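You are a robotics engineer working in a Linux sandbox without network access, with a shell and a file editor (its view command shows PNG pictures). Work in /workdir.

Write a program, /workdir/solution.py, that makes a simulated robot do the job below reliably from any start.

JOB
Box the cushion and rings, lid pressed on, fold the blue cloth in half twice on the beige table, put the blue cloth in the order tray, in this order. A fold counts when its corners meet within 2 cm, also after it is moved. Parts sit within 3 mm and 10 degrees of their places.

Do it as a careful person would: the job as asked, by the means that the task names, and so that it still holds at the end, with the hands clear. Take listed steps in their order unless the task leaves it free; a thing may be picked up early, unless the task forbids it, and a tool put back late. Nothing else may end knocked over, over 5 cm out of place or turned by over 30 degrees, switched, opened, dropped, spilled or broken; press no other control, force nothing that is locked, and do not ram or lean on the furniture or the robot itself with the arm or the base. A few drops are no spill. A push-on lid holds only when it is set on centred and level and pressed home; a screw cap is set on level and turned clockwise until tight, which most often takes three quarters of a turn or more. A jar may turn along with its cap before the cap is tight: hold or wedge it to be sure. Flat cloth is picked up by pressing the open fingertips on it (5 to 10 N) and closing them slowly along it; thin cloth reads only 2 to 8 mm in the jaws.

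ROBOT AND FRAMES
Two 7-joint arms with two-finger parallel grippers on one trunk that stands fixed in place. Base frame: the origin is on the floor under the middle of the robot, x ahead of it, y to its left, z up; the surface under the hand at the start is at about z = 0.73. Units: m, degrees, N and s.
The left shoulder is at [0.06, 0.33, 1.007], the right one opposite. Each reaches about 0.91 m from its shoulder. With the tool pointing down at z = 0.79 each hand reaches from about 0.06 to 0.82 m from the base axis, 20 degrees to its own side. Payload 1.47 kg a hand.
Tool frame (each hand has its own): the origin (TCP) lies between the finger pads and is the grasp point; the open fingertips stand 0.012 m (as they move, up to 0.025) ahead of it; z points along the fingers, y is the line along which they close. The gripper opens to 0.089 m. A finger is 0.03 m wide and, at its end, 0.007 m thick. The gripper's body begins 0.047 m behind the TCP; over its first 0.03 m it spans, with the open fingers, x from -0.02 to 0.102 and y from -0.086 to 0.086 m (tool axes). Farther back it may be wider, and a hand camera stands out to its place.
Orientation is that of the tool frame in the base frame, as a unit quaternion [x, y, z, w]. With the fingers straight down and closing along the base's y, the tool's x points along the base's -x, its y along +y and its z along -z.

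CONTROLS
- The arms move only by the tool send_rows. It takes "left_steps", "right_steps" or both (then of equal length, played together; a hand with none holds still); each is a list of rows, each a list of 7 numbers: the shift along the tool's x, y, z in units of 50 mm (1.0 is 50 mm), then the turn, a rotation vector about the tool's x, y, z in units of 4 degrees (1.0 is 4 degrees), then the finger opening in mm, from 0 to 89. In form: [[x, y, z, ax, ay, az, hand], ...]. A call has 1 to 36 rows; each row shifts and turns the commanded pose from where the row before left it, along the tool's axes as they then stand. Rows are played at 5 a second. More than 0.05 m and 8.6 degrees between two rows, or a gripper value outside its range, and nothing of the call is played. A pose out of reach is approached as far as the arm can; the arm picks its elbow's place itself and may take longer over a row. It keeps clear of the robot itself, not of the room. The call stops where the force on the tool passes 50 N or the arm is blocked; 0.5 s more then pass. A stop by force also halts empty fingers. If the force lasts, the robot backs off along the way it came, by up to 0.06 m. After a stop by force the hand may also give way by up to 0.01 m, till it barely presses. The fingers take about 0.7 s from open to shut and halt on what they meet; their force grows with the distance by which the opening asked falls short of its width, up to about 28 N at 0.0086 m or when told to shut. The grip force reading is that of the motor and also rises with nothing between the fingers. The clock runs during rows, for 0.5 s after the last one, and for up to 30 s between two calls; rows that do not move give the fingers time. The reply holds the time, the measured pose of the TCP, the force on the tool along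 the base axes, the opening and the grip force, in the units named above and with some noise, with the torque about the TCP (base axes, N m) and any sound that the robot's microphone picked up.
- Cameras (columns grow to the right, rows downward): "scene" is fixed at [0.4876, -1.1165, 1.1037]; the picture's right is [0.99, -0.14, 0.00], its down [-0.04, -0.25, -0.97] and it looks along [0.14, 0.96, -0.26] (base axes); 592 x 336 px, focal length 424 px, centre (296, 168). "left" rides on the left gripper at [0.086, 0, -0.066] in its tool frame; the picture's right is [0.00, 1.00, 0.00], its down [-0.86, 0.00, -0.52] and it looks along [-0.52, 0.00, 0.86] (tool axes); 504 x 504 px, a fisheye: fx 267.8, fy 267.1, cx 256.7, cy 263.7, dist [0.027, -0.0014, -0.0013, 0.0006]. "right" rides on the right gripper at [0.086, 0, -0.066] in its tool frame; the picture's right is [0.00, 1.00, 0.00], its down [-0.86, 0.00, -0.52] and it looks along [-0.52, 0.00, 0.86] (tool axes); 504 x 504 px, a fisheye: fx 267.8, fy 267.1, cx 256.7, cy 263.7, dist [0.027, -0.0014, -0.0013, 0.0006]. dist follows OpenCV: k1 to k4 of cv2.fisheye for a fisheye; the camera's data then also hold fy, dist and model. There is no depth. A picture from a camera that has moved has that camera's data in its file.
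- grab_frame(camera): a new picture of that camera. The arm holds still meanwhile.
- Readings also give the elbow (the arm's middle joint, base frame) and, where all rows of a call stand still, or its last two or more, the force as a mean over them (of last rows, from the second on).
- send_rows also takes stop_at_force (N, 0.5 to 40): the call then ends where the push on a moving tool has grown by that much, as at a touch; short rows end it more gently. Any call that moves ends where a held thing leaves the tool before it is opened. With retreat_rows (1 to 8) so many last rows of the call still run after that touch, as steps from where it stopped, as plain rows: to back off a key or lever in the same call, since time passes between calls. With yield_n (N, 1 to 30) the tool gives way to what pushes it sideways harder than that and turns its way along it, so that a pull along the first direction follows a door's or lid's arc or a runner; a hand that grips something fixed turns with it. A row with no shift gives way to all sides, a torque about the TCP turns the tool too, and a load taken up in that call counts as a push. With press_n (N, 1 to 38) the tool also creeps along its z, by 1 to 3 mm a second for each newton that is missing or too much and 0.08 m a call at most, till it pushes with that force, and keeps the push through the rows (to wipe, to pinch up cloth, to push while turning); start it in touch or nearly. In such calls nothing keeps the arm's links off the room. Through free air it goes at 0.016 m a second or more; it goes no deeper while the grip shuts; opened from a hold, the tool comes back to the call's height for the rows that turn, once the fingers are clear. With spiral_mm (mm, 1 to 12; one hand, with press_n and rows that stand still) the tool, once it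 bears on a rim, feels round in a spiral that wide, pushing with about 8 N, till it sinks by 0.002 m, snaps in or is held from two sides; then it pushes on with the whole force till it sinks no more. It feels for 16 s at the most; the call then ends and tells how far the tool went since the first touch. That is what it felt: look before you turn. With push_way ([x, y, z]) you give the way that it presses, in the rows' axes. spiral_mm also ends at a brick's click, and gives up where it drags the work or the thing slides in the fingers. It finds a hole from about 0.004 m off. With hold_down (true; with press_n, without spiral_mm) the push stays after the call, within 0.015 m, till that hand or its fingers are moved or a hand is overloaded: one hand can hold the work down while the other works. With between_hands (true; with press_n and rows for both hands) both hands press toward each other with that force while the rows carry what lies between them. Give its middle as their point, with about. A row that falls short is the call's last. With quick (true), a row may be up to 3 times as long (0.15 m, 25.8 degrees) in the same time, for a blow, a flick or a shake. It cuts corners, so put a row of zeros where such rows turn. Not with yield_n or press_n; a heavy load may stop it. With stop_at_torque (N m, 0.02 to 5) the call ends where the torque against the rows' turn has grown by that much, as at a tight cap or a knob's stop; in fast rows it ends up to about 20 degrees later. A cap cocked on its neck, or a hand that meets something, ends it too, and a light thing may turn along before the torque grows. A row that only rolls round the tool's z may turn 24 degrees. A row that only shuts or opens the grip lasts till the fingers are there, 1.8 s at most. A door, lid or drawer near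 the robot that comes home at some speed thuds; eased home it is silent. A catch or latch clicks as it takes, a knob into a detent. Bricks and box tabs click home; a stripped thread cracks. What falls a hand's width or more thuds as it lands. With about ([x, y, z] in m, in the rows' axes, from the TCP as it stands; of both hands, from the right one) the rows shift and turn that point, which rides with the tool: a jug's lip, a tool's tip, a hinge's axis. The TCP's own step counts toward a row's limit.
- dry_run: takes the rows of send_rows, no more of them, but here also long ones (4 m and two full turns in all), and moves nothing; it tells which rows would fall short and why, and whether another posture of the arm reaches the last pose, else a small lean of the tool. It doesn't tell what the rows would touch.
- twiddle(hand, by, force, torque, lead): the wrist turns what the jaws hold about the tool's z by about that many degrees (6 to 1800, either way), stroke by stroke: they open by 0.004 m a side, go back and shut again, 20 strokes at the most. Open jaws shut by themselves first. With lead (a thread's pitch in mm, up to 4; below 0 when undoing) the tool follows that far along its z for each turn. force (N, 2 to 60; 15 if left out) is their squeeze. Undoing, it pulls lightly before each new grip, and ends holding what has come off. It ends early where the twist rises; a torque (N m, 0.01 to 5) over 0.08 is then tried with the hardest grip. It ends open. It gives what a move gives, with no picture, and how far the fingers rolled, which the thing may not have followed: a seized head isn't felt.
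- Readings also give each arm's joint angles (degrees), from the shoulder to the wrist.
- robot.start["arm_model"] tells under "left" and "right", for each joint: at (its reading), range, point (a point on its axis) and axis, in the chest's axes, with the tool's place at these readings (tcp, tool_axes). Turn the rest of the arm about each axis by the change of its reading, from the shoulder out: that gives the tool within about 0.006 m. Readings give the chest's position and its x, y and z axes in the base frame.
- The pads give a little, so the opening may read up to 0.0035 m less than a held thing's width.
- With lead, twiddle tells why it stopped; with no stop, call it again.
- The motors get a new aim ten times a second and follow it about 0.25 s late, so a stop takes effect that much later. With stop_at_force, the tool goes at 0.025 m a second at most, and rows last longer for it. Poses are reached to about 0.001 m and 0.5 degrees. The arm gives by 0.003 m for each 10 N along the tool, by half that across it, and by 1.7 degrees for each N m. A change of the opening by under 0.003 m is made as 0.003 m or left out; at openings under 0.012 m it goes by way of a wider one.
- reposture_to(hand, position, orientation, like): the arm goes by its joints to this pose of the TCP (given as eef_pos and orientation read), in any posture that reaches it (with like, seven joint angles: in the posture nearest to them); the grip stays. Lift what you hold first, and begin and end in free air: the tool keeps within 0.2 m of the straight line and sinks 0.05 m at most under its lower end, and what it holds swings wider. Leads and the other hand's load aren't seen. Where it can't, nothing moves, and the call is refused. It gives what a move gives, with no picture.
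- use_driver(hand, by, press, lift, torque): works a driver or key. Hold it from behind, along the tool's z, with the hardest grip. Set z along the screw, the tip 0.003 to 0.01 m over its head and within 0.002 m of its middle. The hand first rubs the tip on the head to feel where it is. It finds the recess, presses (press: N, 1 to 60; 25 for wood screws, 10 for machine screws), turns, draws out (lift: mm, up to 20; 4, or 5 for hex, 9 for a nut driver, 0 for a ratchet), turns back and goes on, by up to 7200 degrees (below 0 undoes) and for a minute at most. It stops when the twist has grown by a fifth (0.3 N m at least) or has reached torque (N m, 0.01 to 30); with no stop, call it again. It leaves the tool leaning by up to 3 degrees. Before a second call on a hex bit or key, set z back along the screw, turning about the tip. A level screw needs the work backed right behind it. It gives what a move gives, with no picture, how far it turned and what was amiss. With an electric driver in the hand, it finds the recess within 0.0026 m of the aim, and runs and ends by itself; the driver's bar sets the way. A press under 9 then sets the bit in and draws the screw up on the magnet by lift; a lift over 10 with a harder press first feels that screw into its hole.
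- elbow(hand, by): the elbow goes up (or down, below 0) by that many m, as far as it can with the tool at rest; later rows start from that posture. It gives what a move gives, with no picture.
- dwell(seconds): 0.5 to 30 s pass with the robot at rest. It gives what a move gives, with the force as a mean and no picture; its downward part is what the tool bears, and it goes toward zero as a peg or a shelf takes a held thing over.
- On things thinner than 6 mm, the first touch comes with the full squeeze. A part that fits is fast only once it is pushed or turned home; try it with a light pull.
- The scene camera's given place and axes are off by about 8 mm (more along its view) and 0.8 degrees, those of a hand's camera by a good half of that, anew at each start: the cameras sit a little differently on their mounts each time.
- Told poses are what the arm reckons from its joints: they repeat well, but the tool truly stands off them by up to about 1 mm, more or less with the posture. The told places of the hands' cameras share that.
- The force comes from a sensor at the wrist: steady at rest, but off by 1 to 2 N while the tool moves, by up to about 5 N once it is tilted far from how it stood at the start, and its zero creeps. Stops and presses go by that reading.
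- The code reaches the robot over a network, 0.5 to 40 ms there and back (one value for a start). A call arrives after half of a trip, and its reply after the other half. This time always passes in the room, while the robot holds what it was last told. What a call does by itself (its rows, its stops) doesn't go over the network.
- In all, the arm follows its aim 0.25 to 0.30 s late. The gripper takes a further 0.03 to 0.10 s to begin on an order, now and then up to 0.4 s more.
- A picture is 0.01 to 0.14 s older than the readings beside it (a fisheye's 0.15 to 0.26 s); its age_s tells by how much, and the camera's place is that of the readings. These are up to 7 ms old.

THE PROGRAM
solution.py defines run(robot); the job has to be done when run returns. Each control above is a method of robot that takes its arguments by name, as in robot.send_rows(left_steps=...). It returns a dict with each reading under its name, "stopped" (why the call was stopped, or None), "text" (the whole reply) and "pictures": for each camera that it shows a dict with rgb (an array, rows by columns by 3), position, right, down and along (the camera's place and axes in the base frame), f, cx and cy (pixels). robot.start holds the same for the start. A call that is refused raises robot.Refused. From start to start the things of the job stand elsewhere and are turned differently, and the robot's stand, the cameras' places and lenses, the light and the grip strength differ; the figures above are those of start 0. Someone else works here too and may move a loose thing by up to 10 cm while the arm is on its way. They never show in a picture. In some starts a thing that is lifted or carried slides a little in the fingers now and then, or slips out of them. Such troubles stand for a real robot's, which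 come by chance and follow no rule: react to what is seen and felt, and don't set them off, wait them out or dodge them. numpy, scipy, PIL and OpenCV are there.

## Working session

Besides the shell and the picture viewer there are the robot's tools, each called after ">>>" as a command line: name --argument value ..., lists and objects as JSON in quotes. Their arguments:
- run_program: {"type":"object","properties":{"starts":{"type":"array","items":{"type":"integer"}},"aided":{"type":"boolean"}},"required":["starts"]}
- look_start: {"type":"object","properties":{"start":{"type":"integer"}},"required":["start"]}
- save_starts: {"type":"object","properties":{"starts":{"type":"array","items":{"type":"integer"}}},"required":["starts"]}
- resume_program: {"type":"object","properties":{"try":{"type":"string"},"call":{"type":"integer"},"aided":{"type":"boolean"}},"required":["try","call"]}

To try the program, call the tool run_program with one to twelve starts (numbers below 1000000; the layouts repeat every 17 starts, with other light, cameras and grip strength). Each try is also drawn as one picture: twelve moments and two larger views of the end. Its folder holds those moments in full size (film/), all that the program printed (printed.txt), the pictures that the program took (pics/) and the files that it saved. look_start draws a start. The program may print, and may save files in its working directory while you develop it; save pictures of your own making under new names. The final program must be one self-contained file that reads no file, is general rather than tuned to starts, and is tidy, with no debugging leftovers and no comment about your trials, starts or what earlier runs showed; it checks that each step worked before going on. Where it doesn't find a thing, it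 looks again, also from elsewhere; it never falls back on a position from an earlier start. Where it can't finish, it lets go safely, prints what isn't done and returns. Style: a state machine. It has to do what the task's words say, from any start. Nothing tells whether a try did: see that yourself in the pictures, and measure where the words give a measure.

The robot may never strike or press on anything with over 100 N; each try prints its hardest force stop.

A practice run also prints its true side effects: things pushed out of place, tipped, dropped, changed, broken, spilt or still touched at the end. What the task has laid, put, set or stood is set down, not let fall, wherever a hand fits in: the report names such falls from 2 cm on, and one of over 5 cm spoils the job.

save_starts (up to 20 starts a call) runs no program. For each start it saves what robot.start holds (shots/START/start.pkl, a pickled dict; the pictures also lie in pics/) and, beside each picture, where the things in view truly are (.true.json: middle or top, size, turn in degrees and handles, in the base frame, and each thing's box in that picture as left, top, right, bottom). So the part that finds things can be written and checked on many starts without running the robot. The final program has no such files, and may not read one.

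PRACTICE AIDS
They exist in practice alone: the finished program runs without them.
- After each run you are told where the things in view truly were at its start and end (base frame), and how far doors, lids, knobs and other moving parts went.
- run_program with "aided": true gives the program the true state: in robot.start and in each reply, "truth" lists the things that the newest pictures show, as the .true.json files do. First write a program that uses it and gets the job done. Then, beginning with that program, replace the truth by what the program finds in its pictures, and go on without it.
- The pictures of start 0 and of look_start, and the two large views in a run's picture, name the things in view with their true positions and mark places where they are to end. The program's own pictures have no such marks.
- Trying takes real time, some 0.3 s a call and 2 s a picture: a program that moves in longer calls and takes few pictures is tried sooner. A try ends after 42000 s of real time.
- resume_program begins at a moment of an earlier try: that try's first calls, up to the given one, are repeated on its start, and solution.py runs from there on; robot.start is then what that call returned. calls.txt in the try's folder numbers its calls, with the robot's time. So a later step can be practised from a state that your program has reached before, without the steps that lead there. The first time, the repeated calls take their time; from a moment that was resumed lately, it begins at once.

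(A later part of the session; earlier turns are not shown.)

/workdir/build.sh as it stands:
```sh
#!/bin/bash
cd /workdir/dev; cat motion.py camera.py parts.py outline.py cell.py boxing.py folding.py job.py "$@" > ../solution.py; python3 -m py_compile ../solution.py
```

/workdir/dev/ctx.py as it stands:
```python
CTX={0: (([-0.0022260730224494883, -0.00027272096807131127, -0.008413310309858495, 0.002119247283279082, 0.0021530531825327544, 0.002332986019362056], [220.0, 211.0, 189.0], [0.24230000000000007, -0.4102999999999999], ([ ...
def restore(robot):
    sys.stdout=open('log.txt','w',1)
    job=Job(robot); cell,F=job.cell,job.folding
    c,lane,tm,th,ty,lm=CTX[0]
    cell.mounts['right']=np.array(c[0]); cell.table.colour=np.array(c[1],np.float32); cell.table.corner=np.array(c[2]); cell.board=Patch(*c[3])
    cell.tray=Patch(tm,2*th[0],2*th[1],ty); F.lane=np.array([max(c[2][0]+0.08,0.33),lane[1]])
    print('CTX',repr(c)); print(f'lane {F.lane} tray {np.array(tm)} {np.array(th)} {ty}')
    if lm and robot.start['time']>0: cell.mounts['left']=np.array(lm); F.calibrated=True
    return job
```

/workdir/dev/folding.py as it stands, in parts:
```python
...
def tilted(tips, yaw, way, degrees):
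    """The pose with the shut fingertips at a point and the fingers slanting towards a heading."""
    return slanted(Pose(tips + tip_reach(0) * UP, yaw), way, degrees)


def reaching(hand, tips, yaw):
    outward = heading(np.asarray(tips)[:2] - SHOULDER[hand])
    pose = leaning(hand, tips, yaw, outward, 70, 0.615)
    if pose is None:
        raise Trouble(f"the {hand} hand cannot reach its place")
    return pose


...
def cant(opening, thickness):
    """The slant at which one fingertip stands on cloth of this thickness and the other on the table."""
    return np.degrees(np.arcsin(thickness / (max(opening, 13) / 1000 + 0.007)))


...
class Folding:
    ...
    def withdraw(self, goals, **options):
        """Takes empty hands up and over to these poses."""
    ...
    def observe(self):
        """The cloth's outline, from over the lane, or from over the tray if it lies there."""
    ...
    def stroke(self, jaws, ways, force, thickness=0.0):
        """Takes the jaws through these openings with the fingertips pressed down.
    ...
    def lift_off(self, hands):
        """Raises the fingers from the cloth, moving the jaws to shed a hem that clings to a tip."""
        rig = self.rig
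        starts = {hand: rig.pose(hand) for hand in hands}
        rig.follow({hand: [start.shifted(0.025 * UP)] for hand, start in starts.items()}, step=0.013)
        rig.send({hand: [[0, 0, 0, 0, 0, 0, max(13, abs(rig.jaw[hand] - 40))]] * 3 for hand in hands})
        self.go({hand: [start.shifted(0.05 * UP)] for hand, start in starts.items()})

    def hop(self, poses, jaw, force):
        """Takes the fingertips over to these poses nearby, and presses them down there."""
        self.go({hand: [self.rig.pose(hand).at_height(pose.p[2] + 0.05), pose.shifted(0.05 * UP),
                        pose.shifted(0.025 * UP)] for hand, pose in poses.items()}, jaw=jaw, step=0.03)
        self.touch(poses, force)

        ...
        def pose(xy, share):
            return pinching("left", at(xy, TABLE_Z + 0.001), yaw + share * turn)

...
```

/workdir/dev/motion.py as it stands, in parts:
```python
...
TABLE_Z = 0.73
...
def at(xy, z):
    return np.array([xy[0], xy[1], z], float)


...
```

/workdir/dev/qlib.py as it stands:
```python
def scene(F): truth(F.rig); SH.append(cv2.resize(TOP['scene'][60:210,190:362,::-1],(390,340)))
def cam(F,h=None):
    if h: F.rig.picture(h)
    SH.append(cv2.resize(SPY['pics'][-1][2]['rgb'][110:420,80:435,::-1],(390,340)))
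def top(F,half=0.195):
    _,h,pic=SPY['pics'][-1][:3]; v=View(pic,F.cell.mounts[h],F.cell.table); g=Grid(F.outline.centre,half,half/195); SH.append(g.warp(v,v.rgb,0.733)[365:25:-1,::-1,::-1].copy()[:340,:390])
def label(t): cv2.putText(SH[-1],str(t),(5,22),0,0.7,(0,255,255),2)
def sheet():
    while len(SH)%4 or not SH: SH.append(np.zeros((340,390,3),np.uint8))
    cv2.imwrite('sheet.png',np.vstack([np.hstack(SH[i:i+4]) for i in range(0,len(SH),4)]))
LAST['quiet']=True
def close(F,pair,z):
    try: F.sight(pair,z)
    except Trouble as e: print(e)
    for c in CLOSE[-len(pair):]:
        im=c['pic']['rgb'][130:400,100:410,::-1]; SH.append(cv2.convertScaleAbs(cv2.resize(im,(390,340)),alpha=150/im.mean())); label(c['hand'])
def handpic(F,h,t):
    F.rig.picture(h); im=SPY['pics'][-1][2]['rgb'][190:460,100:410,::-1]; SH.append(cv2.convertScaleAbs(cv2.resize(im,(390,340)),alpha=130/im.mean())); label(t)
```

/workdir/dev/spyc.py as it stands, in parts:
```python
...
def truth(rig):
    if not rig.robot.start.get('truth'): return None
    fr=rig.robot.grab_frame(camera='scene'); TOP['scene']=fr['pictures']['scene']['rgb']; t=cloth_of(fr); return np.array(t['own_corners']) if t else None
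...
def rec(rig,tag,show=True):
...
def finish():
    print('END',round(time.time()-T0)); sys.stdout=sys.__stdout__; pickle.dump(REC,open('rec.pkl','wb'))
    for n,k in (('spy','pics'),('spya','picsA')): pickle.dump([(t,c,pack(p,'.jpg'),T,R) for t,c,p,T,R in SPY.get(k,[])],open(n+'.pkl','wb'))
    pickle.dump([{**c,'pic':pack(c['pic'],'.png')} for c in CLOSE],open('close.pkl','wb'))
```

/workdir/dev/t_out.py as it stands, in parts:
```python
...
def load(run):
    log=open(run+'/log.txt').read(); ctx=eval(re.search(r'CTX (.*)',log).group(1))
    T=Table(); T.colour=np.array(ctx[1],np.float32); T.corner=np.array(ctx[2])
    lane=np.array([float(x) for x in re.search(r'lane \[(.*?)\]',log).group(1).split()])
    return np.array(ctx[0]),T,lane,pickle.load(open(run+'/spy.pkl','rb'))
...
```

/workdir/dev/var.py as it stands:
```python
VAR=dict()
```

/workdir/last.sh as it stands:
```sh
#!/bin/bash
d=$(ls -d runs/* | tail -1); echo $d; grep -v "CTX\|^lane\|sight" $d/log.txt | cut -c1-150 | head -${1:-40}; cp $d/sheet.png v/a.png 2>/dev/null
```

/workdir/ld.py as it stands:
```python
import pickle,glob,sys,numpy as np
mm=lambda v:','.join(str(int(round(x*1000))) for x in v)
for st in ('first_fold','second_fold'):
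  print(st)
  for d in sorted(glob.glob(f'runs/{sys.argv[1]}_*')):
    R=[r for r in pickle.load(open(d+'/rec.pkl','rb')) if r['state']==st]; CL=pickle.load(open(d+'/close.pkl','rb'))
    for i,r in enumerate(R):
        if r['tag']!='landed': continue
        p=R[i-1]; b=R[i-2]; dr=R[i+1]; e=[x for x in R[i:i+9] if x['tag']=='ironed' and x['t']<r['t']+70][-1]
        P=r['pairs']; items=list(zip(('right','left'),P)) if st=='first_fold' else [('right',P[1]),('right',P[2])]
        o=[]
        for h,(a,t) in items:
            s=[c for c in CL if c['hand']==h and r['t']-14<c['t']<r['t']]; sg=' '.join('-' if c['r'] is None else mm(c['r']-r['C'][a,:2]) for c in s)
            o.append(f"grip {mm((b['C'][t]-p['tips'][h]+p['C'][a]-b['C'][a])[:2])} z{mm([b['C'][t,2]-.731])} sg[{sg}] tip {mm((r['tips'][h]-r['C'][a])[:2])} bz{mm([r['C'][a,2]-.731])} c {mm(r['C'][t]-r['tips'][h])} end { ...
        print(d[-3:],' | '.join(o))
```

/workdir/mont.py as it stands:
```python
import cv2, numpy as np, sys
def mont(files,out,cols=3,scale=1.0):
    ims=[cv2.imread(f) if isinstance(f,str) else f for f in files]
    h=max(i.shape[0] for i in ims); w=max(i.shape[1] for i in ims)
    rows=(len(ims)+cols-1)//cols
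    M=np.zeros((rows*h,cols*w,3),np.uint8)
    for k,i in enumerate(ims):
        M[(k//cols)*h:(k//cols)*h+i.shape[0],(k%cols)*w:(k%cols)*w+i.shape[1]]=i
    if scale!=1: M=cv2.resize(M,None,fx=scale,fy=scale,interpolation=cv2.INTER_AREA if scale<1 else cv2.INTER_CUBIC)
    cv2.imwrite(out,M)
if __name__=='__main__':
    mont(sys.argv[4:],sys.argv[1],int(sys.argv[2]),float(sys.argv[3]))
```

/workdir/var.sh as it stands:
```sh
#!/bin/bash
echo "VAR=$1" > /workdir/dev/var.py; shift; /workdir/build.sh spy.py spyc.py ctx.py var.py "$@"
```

```bash
cd /workdir; grep -A60 "^lane" runs/139_start148/log.txt | grep -v CTX | cut -c1-170 | head -40; grep " pinch" runs/139_start148/log.txt | awk '{printf "%s/%s ",$4,$5}'; echo; grep -h trouble runs/139_*/log.txt | sort | uniq -c; for s in 150 152; do grep -B2 trouble runs/139_start$s/log.txt | head -16 | cut -c1-150; done
```

```text
lane
 210.4 find_lane lane [ 0.33  -0.083] tray [0.424 0.26 ] [0.123 0.121] 64.4 true [0.418, 0.262, 0.734] 64.0
size up
 213.4 observe top1 cover 0.35
draw out
 228.0 pinch l 2.7mm 28N l@[365, 111] lean 1 cant -1
  trouble: the left hand cannot reach its place
size up
 243.8 observe top2 cover 0.34
draw out
 263.5 pinch l 2.7mm 27N l@[390, -70] lean 0 cant 0
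  trouble: the left hand cannot reach its place
size up
 279.6 observe top3 cover 0.34
draw out
 295.9 pinch l 9.5mm 25N l@[419, -90] lean 0 cant -0
  trouble: the left hand cannot reach its place
size up
 313.6 observe top4 cover 0.34
   elbow y up to 0.345
draw out
 331.9 pinch l 0.0mm 22N l@[483, 39] lean 0 cant -0
 347.8 pinch l 2.7mm 8N l@[483, 39] lean 0 cant 0
   elbow y up to 0.345
  trouble: the left hand cannot reach its place
size up
 365.9 observe top5 cover 0.35
   elbow y up to 0.342
draw out
 387.7 pinch l 2.7mm 5N l@[480, 60] lean 0 cant 0
   elbow y up to 0.342
  trouble: the left hand cannot reach its place
size up
 404.8 observe top6 cover 0.36
   elbow y up to 0.343
draw out
 423.2 pinch l 4.1mm 3N l@[362, 112] lean 0 cant -0
   elbow y up to 0.343
  trouble: the left hand cannot reach its place
size up
2.7mm/28N 2.7mm/27N 9.5mm/25N 0.0mm/22N 2.7mm/8N 2.7mm/5N 4.1mm/3N 3.7mm/28N 3.1mm/28N 2.4mm/28N 2.4mm/28N 2.7mm/8N 3.1mm/4N 2.7mm/28N 2.4mm/27N 2.4mm/5N 3.7mm/3N 2.7mm/4N 2.7mm/28N 6.8mm/5N 2.4mm/27N 2.4mm/28N 3.7mm/3N 6.8mm/7N 6.5mm/7N 2.7mm/5N 3.1mm/6N 2.7mm/9N 4.4mm/18N 3.7mm/28N 2.7mm/6N 2.4mm/10N 2.4mm/28N 3.1mm/28N 6.5mm/19N 2.4mm/28N 2.4mm/5N 2.7mm/28N 9.2mm/23N 
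      1   trouble: stopped in row 10 (right hand): the held thing left the tool; the commanded pose is now the measured one
      1   trouble: stopped in row 12 (right hand): the held thing left the tool; the commanded pose is now the measured one
      1   trouble: stopped in row 13 (right hand): the held thing left the tool; the commanded pose is now the measured one
      1   trouble: stopped in row 15 (right hand): the held thing left the tool; the commanded pose is now the measured one
      1   trouble: stopped in row 18 (right hand): the held thing left the tool; the commanded pose is now the measured one
      1   trouble: stopped in row 28 (left hand): the held thing left the tool; the commanded pose is now the measured one
      1   trouble: stopped in row 3 (left hand): the held thing left the tool; the commanded pose is now the measured one
      1   trouble: stopped in row 3 (right hand): the held thing left the tool; the commanded pose is now the measured one
      1   trouble: stopped in row 6 (left hand): the held thing left the tool; the commanded pose is now the measured one
      1   trouble: stopped in row 6 (right hand): the held thing left the tool; the commanded pose is now the measured one
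      1   trouble: stopped in row 8 (right hand): the held thing left the tool; the commanded pose is now the measured one
      1   trouble: the cloth is not between the fingers
      5   trouble: the cloth's corners do not meet
      2   trouble: the cloth's corners no longer meet
      2   trouble: the fingers met something beside the ring
     38   trouble: the left hand cannot reach its place
     10   trouble: time cap
  83.5 shut w 0.0082 F 25.4
  86.3 send {'stopped in row 12 (right hand)': 'the held thing left the tool; the commanded pose is now the measured one'} stopped in row 12 (right ha
  trouble: stopped in row 12 (right hand): the held thing left the tool; the commanded pose is now the measured one
--
  99.4 shut w 0.0082 F 26.3
 101.1 send {'stopped in row 6 (right hand)': 'the held thing left the tool; the commanded pose is now the measured one'} stopped in row 6 (right hand
  trouble: stopped in row 6 (right hand): the held thing left the tool; the commanded pose is now the measured one
--
 160.5 empty_pockets [0.0, 0.0263]
 162.2 measure ring [ 0.4965 -0.1774  0.7507] yaw 31.0 tilt 1.6 sup 1.00 err [0.5 0.6 0.7] -1.0 truetilt 146
  trouble: the fingers met something beside the ring
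--
 171.6 empty_pockets [0.0, 0.0263]
 173.2 measure ring [ 0.4964 -0.1771  0.7503] yaw 31.4 tilt 1.5 sup 1.00 err [0.4 0.9 0.3] -0.6 truetilt 146
  trouble: the fingers met something beside the ring
--
  57.1 see_held cushion [ 0.5175 -0.1132  0.8122] yaw 0.0 tilt 0.3 sup 0.81 err [ 0.5 -0.2  0.2] 0.0 truetilt 1 inhand [ 0.4  0.  27.9] was [ 0.1  0. 
  59.3 send {'stopped in row 8 (right hand)': 'the held thing left the tool; the commanded pose is now the measured one'} stopped in row 8 (right hand
  trouble: stopped in row 8 (right hand): the held thing left the tool; the commanded pose is now the measured one
--
 130.8 shut w 0.0079 F 19.8
 134.1 send {'stopped in row 15 (right hand)': 'the held thing left the tool; the commanded pose is now the measured one'} stopped in row 15 (right ha
  trouble: stopped in row 15 (right hand): the held thing left the tool; the commanded pose is now the measured one
--
 182.2 shut w 0.022 F 19.5
 186.0 send {'heard': 'thud', 'stopped in row 18 (right hand)': 'the held thing left the tool; the commanded pose is now the measured one'} stopped in
  trouble: stopped in row 18 (right hand): the held thing left the tool; the commanded pose is now the measured one
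--
  thickness: 2.4 mm at the corner, 4.0 mm farther in
       MEET r False XY 31>32 3D 31>32 0,9 -1,13 31,5 26,3 dz 1
  trouble: the cloth's corners do not meet
--
```

```bash
cd /workdir; python3 ld.py 139 | head -26; cat sv.py | cut -c1-200
```

```text
first_fold
142 grip 44,-22 z0 sg[4,-3 2,-2] tip 45,38 bz0 c 6,-24,-1 end 3,5,4 | grip 38,32 z0 sg[1,-1 2,-1] tip 52,-15 bz0 c -2,24,1 end 7,8,12
142 grip 44,-26 z6 sg[-1,2 0,3 0,4] tip 48,38 bz11 c 10,-23,16 end -15,4,3 | grip 42,29 z1 sg[-7,3 -12,6 -16,6] tip 31,-17 bz0 c 9,22,17 end -18,13,8
142 grip 37,-25 z0 sg[1,0 0,3] tip 46,40 bz1 c -2,-24,16 end 5,5,16 | grip 46,29 z5 sg[-15,3 -13,3] tip 36,-16 bz20 c -4,27,14 end 2,3,1
143 grip 47,-23 z4 sg[-3,1 -2,3] tip 45,38 bz3 c -3,-28,15 end -52,26,3 | grip 56,29 z10 sg[11,1 8,4] tip 55,-18 bz5 c -1,23,13 end 0,16,11
143 grip 40,-34 z2 sg[-1,-1 -1,1] tip 51,27 bz3 c -9,-23,24 end -14,20,2 | grip 49,19 z0 sg[8,0 5,3] tip 46,-27 bz4 c 2,17,11 end 7,7,8
143 grip 51,-30 z8 sg[12,-2 6,-2 4,-3] tip 48,36 bz8 c 3,-27,13 end -38,22,-3 | grip 41,28 z6 sg[2,9 3,9 3,6] tip 52,-11 bz2 c -5,27,12 end -29,9,2
144 grip 47,-22 z6 sg[-14,-11 -12,-11] tip 35,24 bz0 c -2,-25,11 end -20,20,2 | grip 50,28 z8 sg[-1,2 -2,3] tip 46,-19 bz7 c -3,21,13 end 10,22,35
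145 grip 42,-30 z0 sg[0,3 0,3] tip 48,36 bz0 c -1,-27,7 end 0,11,14 | grip 37,28 z0 sg[2,-2 2,-1] tip 48,-24 bz1 c 0,26,10 end 28,17,16
145 grip 35,-30 z0 sg[1,2 1,2] tip 48,36 bz3 c 1,-27,15 end -11,10,10 | grip 37,31 z0 sg[2,-3 2,-3] tip 49,-24 bz0 c 3,28,1 end 16,16,17
145 grip 46,-30 z3 sg[-2,-1 -2,1] tip 44,37 bz13 c 1,-26,19 end 7,14,-4 | grip 42,28 z13 sg[-2,1 0,1] tip 47,-19 bz12 c -1,27,16 end 9,8,-3
146 grip 38,-33 z0 sg[0,2 0,2] tip 48,35 bz1 c -2,-23,12 end -7,4,6 | grip 40,28 z3 sg[2,-2 2,-3] tip 47,-25 bz11 c 1,11,-1 end 25,3,16
146 grip 38,-26 z14 sg[-1,-1 -1,0] tip 44,38 bz0 c -3,1,13 end 9,25,3 | grip 49,29 z6 sg[-15,7 -12,6] tip 36,-11 bz19 c -3,22,14 end 1,1,0
147 grip 40,-30 z1 sg[0,3 0,3] tip 47,37 bz0 c -5,-20,24 end -5,13,13 | grip 41,27 z1 sg[2,-5 2,-5] tip 48,-26 bz6 c 5,24,2 end 10,12,13
147 grip 42,-37 z0 sg[-2,2 -1,1] tip 46,34 bz0 c 1,-27,-2 end -9,16,16 | grip 43,29 z3 sg[3,-3 2,-3] tip 49,-25 bz6 c 7,24,2 end 10,16,11
150 grip 44,-34 z1 sg[-12,5 -9,7] tip 41,39 bz26 c -1,-23,3 end -9,11,-7 | grip 42,21 z0 sg[5,3 3,5] tip 48,-20 bz3 c 2,26,3 end 13,11,15
151 grip 38,-33 z0 sg[- -] tip 38,16 bz0 c -1,-25,-1 end -15,-14,17 | grip 44,23 z0 sg[2,0 1,-1] tip 46,-24 bz3 c 0,25,11 end 10,9,12
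151 grip 38,-32 z6 sg[-5,3 -3,5 -2,8] tip 46,40 bz7 c 10,-22,13 end -33,13,8 | grip 41,31 z14 sg[8,-7 2,-4 -2,-2] tip 44,-26 bz1 c 0,26,12 end 4,-25,34
151 grip 54,-16 z0 sg[16,-1 5,-2 3,-1] tip 46,38 bz5 c 12,-22,1 end -1,18,10 | grip 44,25 z8 sg[-8,0 -2,-3 -3,-4] tip 46,-19 bz2 c -4,24,15 end -20,-10,0
152 grip 37,-27 z15 sg[6,0 2,0] tip 46,40 bz1 c 1,-24,19 end 0,5,2 | grip 35,32 z5 sg[-2,4 0,4] tip 50,-11 bz3 c -3,27,8 end -1,4,11
152 grip 38,-27 z4 sg[-3,-5 -4,-5] tip 42,31 bz11 c -2,-15,17 end -1,5,-2 | grip 36,29 z6 sg[-1,-1 -1,-4] tip 47,-23 bz1 c -2,25,10 end 8,0,11
153 grip 43,-32 z2 sg[0,-2 -1,0] tip 47,34 bz2 c -8,-10,36 end -25,14,0 | grip 25,16 z0 sg[2,-1 2,-1] tip 48,-24 bz5 c 2,25,1 end 10,4,17
second_fold
142 grip 30,-19 z4 sg[-5,2 -6,3] tip 34,31 bz0 c -4,-16,24 end -4,7,7 | grip 36,-23 z1 sg[-5,2 -6,3] tip 34,31 bz0 c 4,-27,-1 end -3,8,15
142 grip 38,-23 z6 sg[-14,-15 -14,-15] tip 24,15 bz0 c -1,-22,20 end -23,-11,3 | grip 42,-8 z3 sg[-14,-15 -14,-15] tip 24,15 bz0 c -2,-12,13 end -13,-7,11
145 grip 38,-23 z11 sg[-12,2 -13,2 -14,1] tip 19,45 bz1 c -5,-19,28 end -72,28,0 | grip 47,-12 z0 sg[-12,2 -13,2 -14,1] tip 19,45 bz1 c 2,-16,1 end -58,31,17
# flat cloth before fold 1 and strip after it
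import re,glob,cv2,sys,numpy as np
from mont import mont
F=[]
for f in sorted(glob.glob(f'runs/{sys.argv[1]}_*/log.txt')):
    ns=[]
    for l in open(f):
        if m:=re.search(r'observe top(\d+)',l): ns.append(int(m[1]))
        if 'STRIP' in l:
            o=[eval(x) for x in re.findall(r'\[.*?\]',l)]
            if max(np.hypot(q[0],q[1]-6) for q in o)<float(sys.argv[2]): continue
            a,b=(cv2.imread(f.replace('log.txt',f'top{n:02d}.png')) for n in ns[-2:])
            im=np.vstack([a[40:440,60:460],b[40:280,60:460]]); cv2.putText(im,f.split('start')[1][:3]+f'.{ns[-1]} '+' '.join('%d,%d'%tuple(q[:2]) for q in o),(5,230),0,0.9,(0,255,0),2); F.append(im)
print(len(F)); mont(F,'v/a.png',7,0.56)
```

```bash
cd /workdir; python3 sv.py 139 24
```

```text
9
```

View /workdir/v/a.png

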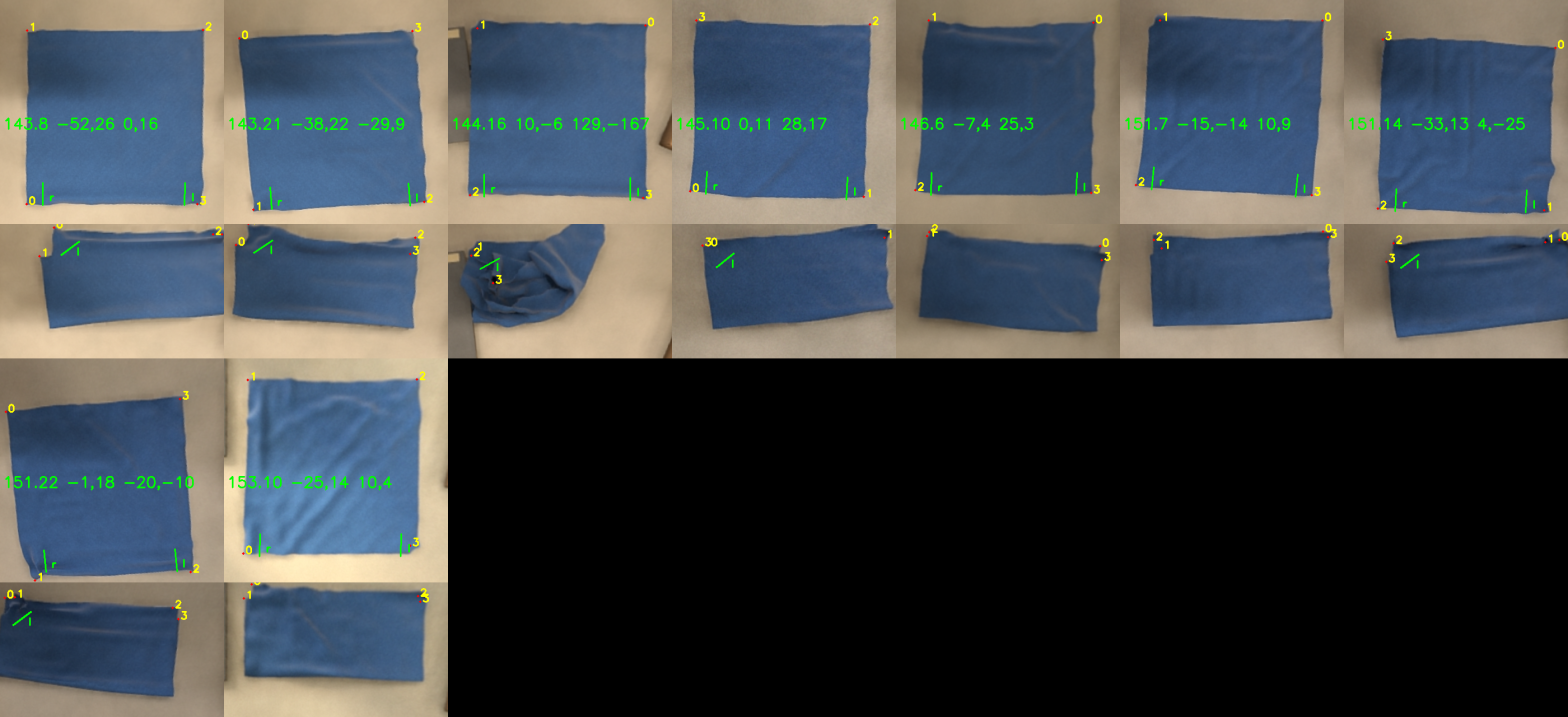

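```bash
cd /workdir; cat > ld3.py <<'EOF'
import pickle,glob,sys,numpy as np
mm=lambda v:','.join(str(int(round(x*1000))) for x in v)
for st in ('first_fold','second_fold'):
  for d in sorted(glob.glob(f'runs/{sys.argv[1]}_*')):
    R=[r for r in pickle.load(open(d+'/rec.pkl','rb')) if r['state']==st]
    for i,r in enumerate(R):
        if r['tag']!='landed': continue
        P=r['pairs']; items=list(zip(('right','left'),P)) if st=='first_fold' else [('right',P[2])]
        S=[x for x in R[i:i+9] if x['t']<r['t']+70 and x['tag'] in('landed','dropped','ironed')]
        for h,(a,t) in items:
            if np.linalg.norm((S[-1]['C'][t]-S[-1]['C'][a])[:2])<float(sys.argv[2]): continue
            print(d[-3:],int(r['t']),st[0],h[0],' | '.join(f"t{mm(x['C'][t]-r['C'][a]):>10} b{mm((x['C'][a]-r['C'][a])[:2]):>7}" for x in S))
EOF
python3 ld3.py 139 19; grep -A12 -B8 "left the tool" runs/139_start144/log.txt | tail -22 | cut -c1-140; grep -B8 "left the tool" runs/139_start142/log.txt | tail -10 | cut -c1-140
```

```text
  45.1 measure box [ 0.6957 -0.286   0.7441] yaw 0.1 tilt 1.8 sup 1.00 err [1.7 1.  6.1] 0.1 truetilt 0
  45.1 measure box [ 0.6957 -0.2902  0.7446] yaw 0.2 tilt 0.3 sup 1.00 err [ 1.7 -3.2  6.6] 0.2 truetilt 0
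  45.1 measure box [ 0.6976 -0.2865  0.7452] yaw 0.0 tilt 0.4 sup 1.00 err [3.6 0.5 7.2] 0.0 truetilt 0
  45.1 measure box [ 0.6931 -0.2837  0.7439] yaw 0.1 tilt 0.6 sup 1.00 err [-0.9  3.3  5.9] 0.1 truetilt 0
  45.1 calibrate [ 1.8 -0.9  7. ] [-0.14 -0.23  0.02]
cushion
  49.3 measure cushion [ 0.4427 -0.3457  0.7422] yaw 150.4 tilt 1.0 sup 0.96 err [-0.3  0.3  0.2] -0.6 truetilt 0
  56.0 shut w 0.0366 F 25.4
  58.3 send {'stopped in row 10 (right hand)': 'the held thing left the tool; the commanded pose is now the measured one'} stopped in row 10
  trouble: stopped in row 10 (right hand): the held thing left the tool; the commanded pose is now the measured one
cushion
  62.0 measure cushion [ 0.5058 -0.3252  0.7418] yaw 160.4 tilt 0.6 sup 0.95 err [-0.2 -0.2 -0.2] -0.6 truetilt 0
  68.7 shut w 0.0366 F 23.9
  71.8 find_box box [ 0.6953 -0.2873  0.7381] yaw -0.1 tilt 0.2 sup 0.00 err [ 1.3 -0.3  0.1] -0.1 truetilt 0
  71.8 see_held cushion [ 0.6209 -0.2847  0.8137] yaw -0.5 tilt 0.6 sup 0.80 err [-0.1  0.3 -0.3] -0.5 truetilt 1 inhand [ 0.1 -0.4 26.4] wa
  77.0 sink short 11.9 off [0.4 0. ] stop True
  83.1 enter_by_corner stop False F [0.3 0.  0. ]
  85.1 sink short 0.3 off [5.2 6. ] stop True
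  91.4 find_box box [ 0.7013 -0.2816  0.7378] yaw 0.1 tilt 0.9 sup 0.00 err [ 0.3  0.4 -0.2] 0.1 truetilt 0
ring
  92.7 find_box box [ 0.701  -0.2816  0.738 ] yaw 0.2 tilt 0.7 sup 0.00 err [ 0.   0.4 -0. ] 0.2 truetilt 0
  92.7 empty_pockets [-0.0263, 0.0, 0.0263]
1484.3 sight right -3,-3 0,-5
1492.8 sight right -1,1 3,-5
1512.3   second pinched  -3,2,2 267,-1,27 267,-4,4 slid 5,0
1512.3 pinch l 5.3mm 4N r 3.2mm 28N
1518.0 sight left
1518.0 sight right -7,-2 -4,-4
1520.0 sight left
1520.0 sight right -4,-2 -1,-3 -35,-9
1521.6 send {'stopped in row 6 (left hand)': 'the held thing left the tool; the commanded pose is now the measured one'} stopped in row 6 (l
  trouble: stopped in row 6 (left hand): the held thing left the tool; the commanded pose is now the measured one
```

```bash
cd /workdir; sed -i "s/for st in ('first_fold','second_fold'):/for st in ('first_fold','second_fold'):/; s/<float(sys.argv\[2\])/*1000<float(sys.argv[2])/" ld3.py; python3 ld3.py 139 19; grep -B8 "STRIP" runs/139_start144/log.txt | cut -c1-140
```

```text
142 838 f l t   40,5,30 b    0,0 | t  62,10,23 b    0,0 | t -17,10,11 b  -6,-5 | t  -23,15,6 b  -8,-4 | t   -29,1,8 b-11,-12
143 503 f r t  42,10,26 b    0,0 | t   83,16,9 b   -1,1 | t   62,17,4 b   -4,3 | t   21,15,3 b   -8,2 | t  -60,37,3 b  -8,11
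143 787 f r t   42,4,35 b    0,0 | t    -4,8,3 b   -1,0 | t   -8,13,2 b   -3,4 | t  -11,13,4 b   -4,4 | t  -14,46,2 b   0,26
143 1110 f r t   51,9,20 b    0,0 | t  74,11,-3 b   -1,0 | t   40,9,-1 b   -2,0 | t -55,20,-4 b -17,-2 | t -54,19,-5 b -16,-3
143 1110 f l t  47,16,24 b    0,0 | t   67,13,9 b   0,-1 | t   46,7,17 b  -6,-3 | t  -29,11,3 b   -8,0 | t  -38,12,1 b   -9,3
144 919 f r t  33,-1,25 b    0,0 | t   -5,0,18 b    3,1 | t  -10,1,18 b   -2,1 | t  -21,1,12 b   -2,2 | t  -30,18,2 b -10,-2
144 919 f l t   43,2,20 b    0,0 | t    14,7,6 b    0,1 | t    12,7,6 b   -2,1 | t     4,7,4 b   -2,0 | t  -2,20,34 b -12,-2
145 567 f l t   48,2,23 b    0,0 | t    52,6,3 b   -1,0 | t   40,4,15 b  -3,-1 | t    4,8,20 b -26,-2 | t -18,27,19 b -46,10
145 810 f l t   52,4,14 b    0,0 | t   49,10,4 b    0,0 | t   33,6,17 b   1,-2 | t    1,9,18 b -16,-1 | t -18,26,17 b -34,10
146 419 f l t  48,-14,2 b    0,0 | t   56,0,-3 b    0,0 | t   34,5,11 b    0,4 | t  24,10,11 b   -2,7 | t  24,12,10 b   -1,9
146 1224 f r t  41,39,27 b    0,0 | t   25,25,2 b   0,-1 | t    7,28,2 b  -13,3 | t   -3,30,2 b  -18,3 | t  -46,25,3 b  -55,0
151 478 f r t  37,-9,13 b    0,0 | t 13,-10,27 b    0,1 | t  11,-9,26 b    2,4 | t-12,-13,14 b    1,4 | t-10,-10,17 b    5,4
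151 848 f r t  56,18,20 b    0,0 | t  84,28,-4 b   -1,1 | t  30,18,-3 b  -10,4 | t  -44,12,6 b -11,-1 | t  -44,13,5 b  -11,0
151 848 f l t   44,0,25 b    0,0 | t 67,-32,14 b    0,0 | t 41,-33,19 b   -3,1 | t-22,-30,31 b -29,-2 | t-29,-25,33 b  -33,0
151 1243 f l t   42,5,26 b    0,0 | t   71,-9,3 b    1,0 | t -19,-11,3 b    0,3 | t  -25,-9,0 b   -6,4 | t -30,-8,-2 b  -10,2
153 595 f r t  39,24,49 b    0,0 | t  86,10,14 b   0,-1 | t -22,13,-2 b  -2,-4 | t -35,10,-2 b -13,-4 | t  -38,8,-2 b -13,-6
145 928 s r t  21,29,21 b    0,0 | t   46,40,3 b -6,-16 | t  10,62,14 b-12,-17 | t -77,15,17 b-20,-15 | t -77,15,16 b-19,-16
146 542 s r t 115,60,-1 b    0,0 | t 115,59,-1 b   0,-1 | t  68,55,25 b   4,-4 | t   58,66,0 b  -1,-9 | t   62,66,0 b  -1,-9
152 588 s r t   31,9,25 b    0,0 | t  -15,11,7 b    0,0 | t   -19,9,5 b  -2,-1 | t   -38,4,4 b -11,-3 | t   -41,5,4 b -11,-3
 918.3 sight left -3,2
 918.3 sight right -12,-11
 923.9   first_ dropped  -8,-1,18 14,6,6 slid 6,5 8,4
 943.1   first_ ironed   -8,0,18 14,6,6 slid 4,5 3,4
 954.7   first_ ironed   -19,-1,12 6,7,4 slid 4,4 3,5
 970.9   first_ ironed   -20,20,2 10,22,35 slid -6,2 -5,1
size up
 977.2 observe top16 cover 0.37 true [213, 212, 15, 66] quad [147, 199, 157, 264] flaw 21
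       STRIP draw out [10, -6, 9] [129, -167, 29]
```

```bash
cd /workdir; cat > dev/q43.py <<'EOF'
def run(robot):
    job=restore(robot); F=job.folding; rig=F.rig
    try:
        F.outline=F.observe(); c=F.outline.centre; h='right'; sg=1
        F.withdraw({h:reaching(h,at(c,F.CLEAR_Z),90)},jaw=22)
        for gap,force,press,n,part in ((0.008,5,1,9,(0,9)),(0.008,5,0,9,(0,9)),(0.008,5,1,9,(0,3)),(0.008,5,1,9,(3,6)),(0.008,5,1,9,(6,9)),(0.008,8,1,9,(0,9))):
            F.hop({h:tilted(at(truth(rig).mean(0)[:2]-(0.014,0),TABLE_Z+0.001),90,180,cant(22,gap))},22,force); C0=truth(rig); p0=rig.pose(h).p
            snd0=rig.send
            def snd1(r,**k):
                for row in r[h][part[0]:part[1]]: row[0]+=sg*0.003/0.05
                return snd0(r,**(k if press else {}))
            rig.send=snd1; F.stroke(np.linspace(22,89,n+1)[1:],{h:180},force,gap); rig.send=snd0; sg=-sg
            print(gap,force,press,part,'hand',mm(rig.pose(h).p-p0),'cloth',mm((truth(rig)-C0).mean(0)[:2]),rig.force(h),rig.reading['time']); F.lift_off([h])
    except Trouble as e: print('TROUBLE',e)
    finally: finish()
EOF
./var.sh "dict()" qlib.py q43.py
```

```text
(no output)
```

>>> resume_program --try "127_start92" --call 514 --aided true

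```text
start 92: the program ran to its end; ended at 890 s after 16 calls; force stops 0; side effects: none; picture: runs/140_start92/film.png
truly, at the start (base frame, m): ring box middle [0.479, -0.032, 0.738], turned 5.0 degrees; ring cushion middle [0.529, -0.284, 0.747], turned -161.0 degrees; copper ring middle [0.385, -0.2, 0.75], turned -110.0 degrees; copper ring middle [0.526, -0.119, 0.741], turned -130.0 degrees; copper ring middle [0.311, -0.214, 0.75], turned 80.0 degrees; ring box lid middle [0.51, -0.215, 0.751], turned 177.0 degrees; blue cloth middle [0.482, 0.215, 0.746], its own corners [[0.531, 0.117, 0.731], [0.491, 0.215, 0.731], [0.406, 0.355, 0.731], [0.553, 0.213, 0.731]], 26% lying open; beige table top [0.646, 0.152, 0.73], turned 90.0 degrees; order tray top [0.44, 0.492, 0.734], turned -105.0 degrees; grey work board middle [0.38, -0.213, 0.737], turned -84.0 degrees; order tray middle [0.44, 0.492, 0.744], turned -105.0 degrees
truly, at the end (base frame, m): ring box middle [0.692, -0.252, 0.738], turned -2.0 degrees; ring box lid middle [0.692, -0.252, 0.762], turned 178.0 degrees; blue cloth middle [0.544, 0.147, 0.733], its own corners [[0.398, 0.308, 0.735], [0.386, 0.005, 0.738], [0.693, -0.01, 0.731], [0.696, 0.3, 0.735]], 95% lying open; beige table top [0.646, 0.152, 0.73], turned 90.0 degrees; order tray top [0.44, 0.492, 0.734], turned -105.0 degrees; order tray middle [0.44, 0.492, 0.744], turned -105.0 degrees; grey work board middle [0.38, -0.214, 0.737], turned -84.0 degrees; black work board middle [0.686, -0.143, 0.516], turned -90.0 degrees
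```

```bash
cd /workdir; ./last.sh
```

```text
runs/140_start92
 874.3 observe top1 cover 1.06 true [300, 310, 308, 309] quad [310, 313, 303, 306] flaw 10
 883.2 send {'right hand out of reach, approached as far as the arm can': 'row 2 (row 2: joint 4 at its end (1 is at the shoulder); short by 0.005 m a
0.008 5 1 (0, 9) hand [-6, -2, -1] cloth [0, 0] [1.  0.9 4. ] 883.2
 889.6 send {'right hand out of reach, approached as far as the arm can': 'row 2 (row 2: the arm is stretched; short by 0.004 m and 2.0 degrees)'} 
TROUBLE a hand cannot reach its place
END 26
```

```bash
cd /workdir; ls; wc -l dev/*.py | tail -80; cat build.sh
```

```text
__pycache__
an1.py
an2.py
at.py
big.py
bm.py
br.sh
build.sh
ch.py
cl.py
close.py
cv.py
cw.py
dev
dl.py
dl2.py
dl3.py
dr.py
e.py
e1.py
ed.py
enh.py
enh2.py
f1.py
f1b.py
f1c.py
f1d.py
f1e.py
f1f.py
f1g.py
f2.py
f2f.py
f3.py
fe.py
fe2.py
held.py
hs.py
last.sh
lb.py
lb2.py
ld.py
ld2.py
ld3.py
mc.py
mont.py
norm.sh
oc.py
op.py
op2.py
op3.py
opt.py
pics
rec.py
rs.py
runs
seq.sh
sg.py
sg2.py
sh2.sh
shots
show.sh
solution.py
st.py
start0
sum.py
sumlog.sh
sv.py
sw.py
tops.py
tops2.py
tp.py
tr.py
v
var.sh
    19 dev/n1.py
    35 dev/nobox.py
   180 dev/outline.py
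    34 dev/p1.py
     8 dev/p2.py
    27 dev/p3.py
    15 dev/p4.py
    24 dev/p5.py
    28 dev/p6.py
    31 dev/p7.py
   310 dev/parts.py
    37 dev/q1.py
    13 dev/q10.py
    17 dev/q11.py
    11 dev/q12.py
    29 dev/q13.py
    13 dev/q14.py
    23 dev/q15.py
    27 dev/q16.py
    17 dev/q17.py
    18 dev/q18.py
    11 dev/q19.py
    54 dev/q2.py
    11 dev/q20.py
    16 dev/q21.py
    26 dev/q22.py
    23 dev/q23.py
    26 dev/q24.py
    18 dev/q25.py
    19 dev/q26.py
    10 dev/q27.py
    20 dev/q28.py
    10 dev/q29.py
    54 dev/q3.py
    18 dev/q30.py
    21 dev/q31.py
    23 dev/q32.py
    17 dev/q33.py
    12 dev/q34.py
     5 dev/q35.py
    14 dev/q36.py
     8 dev/q37.py
    21 dev/q38.py
    16 dev/q39.py
    41 dev/q4.py
    21 dev/q40.py
    23 dev/q41.py
     9 dev/q42.py
    15 dev/q43.py
    38 dev/q5.py
    17 dev/q6.py
    21 dev/q7.py
    14 dev/q8.py
    23 dev/q9.py
    18 dev/qlib.py
    14 dev/r1.py
    38 dev/spy.py
   126 dev/spyc.py
    15 dev/t_all.py
    12 dev/t_bias.py
    10 dev/t_board.py
     7 dev/t_c13.py
    12 dev/t_c2.py
    16 dev/t_cal.py
    16 dev/t_cal2.py
    23 dev/t_col.py
    41 dev/t_fit.py
    24 dev/t_flat.py
    13 dev/t_hull.py
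     8 dev/t_j.py
    24 dev/t_lay.py
    20 dev/t_out.py
    13 dev/t_pin.py
    10 dev/t_quad.py
    11 dev/t_r13.py
    13 dev/t_spot.py
     7 dev/t_tray.py
    17 dev/t_turn.py
     1 dev/var.py
 13786 total
#!/bin/bash
cd /workdir/dev; cat motion.py camera.py parts.py outline.py cell.py boxing.py folding.py job.py "$@" > ../solution.py; python3 -m py_compile ../solution.py
```

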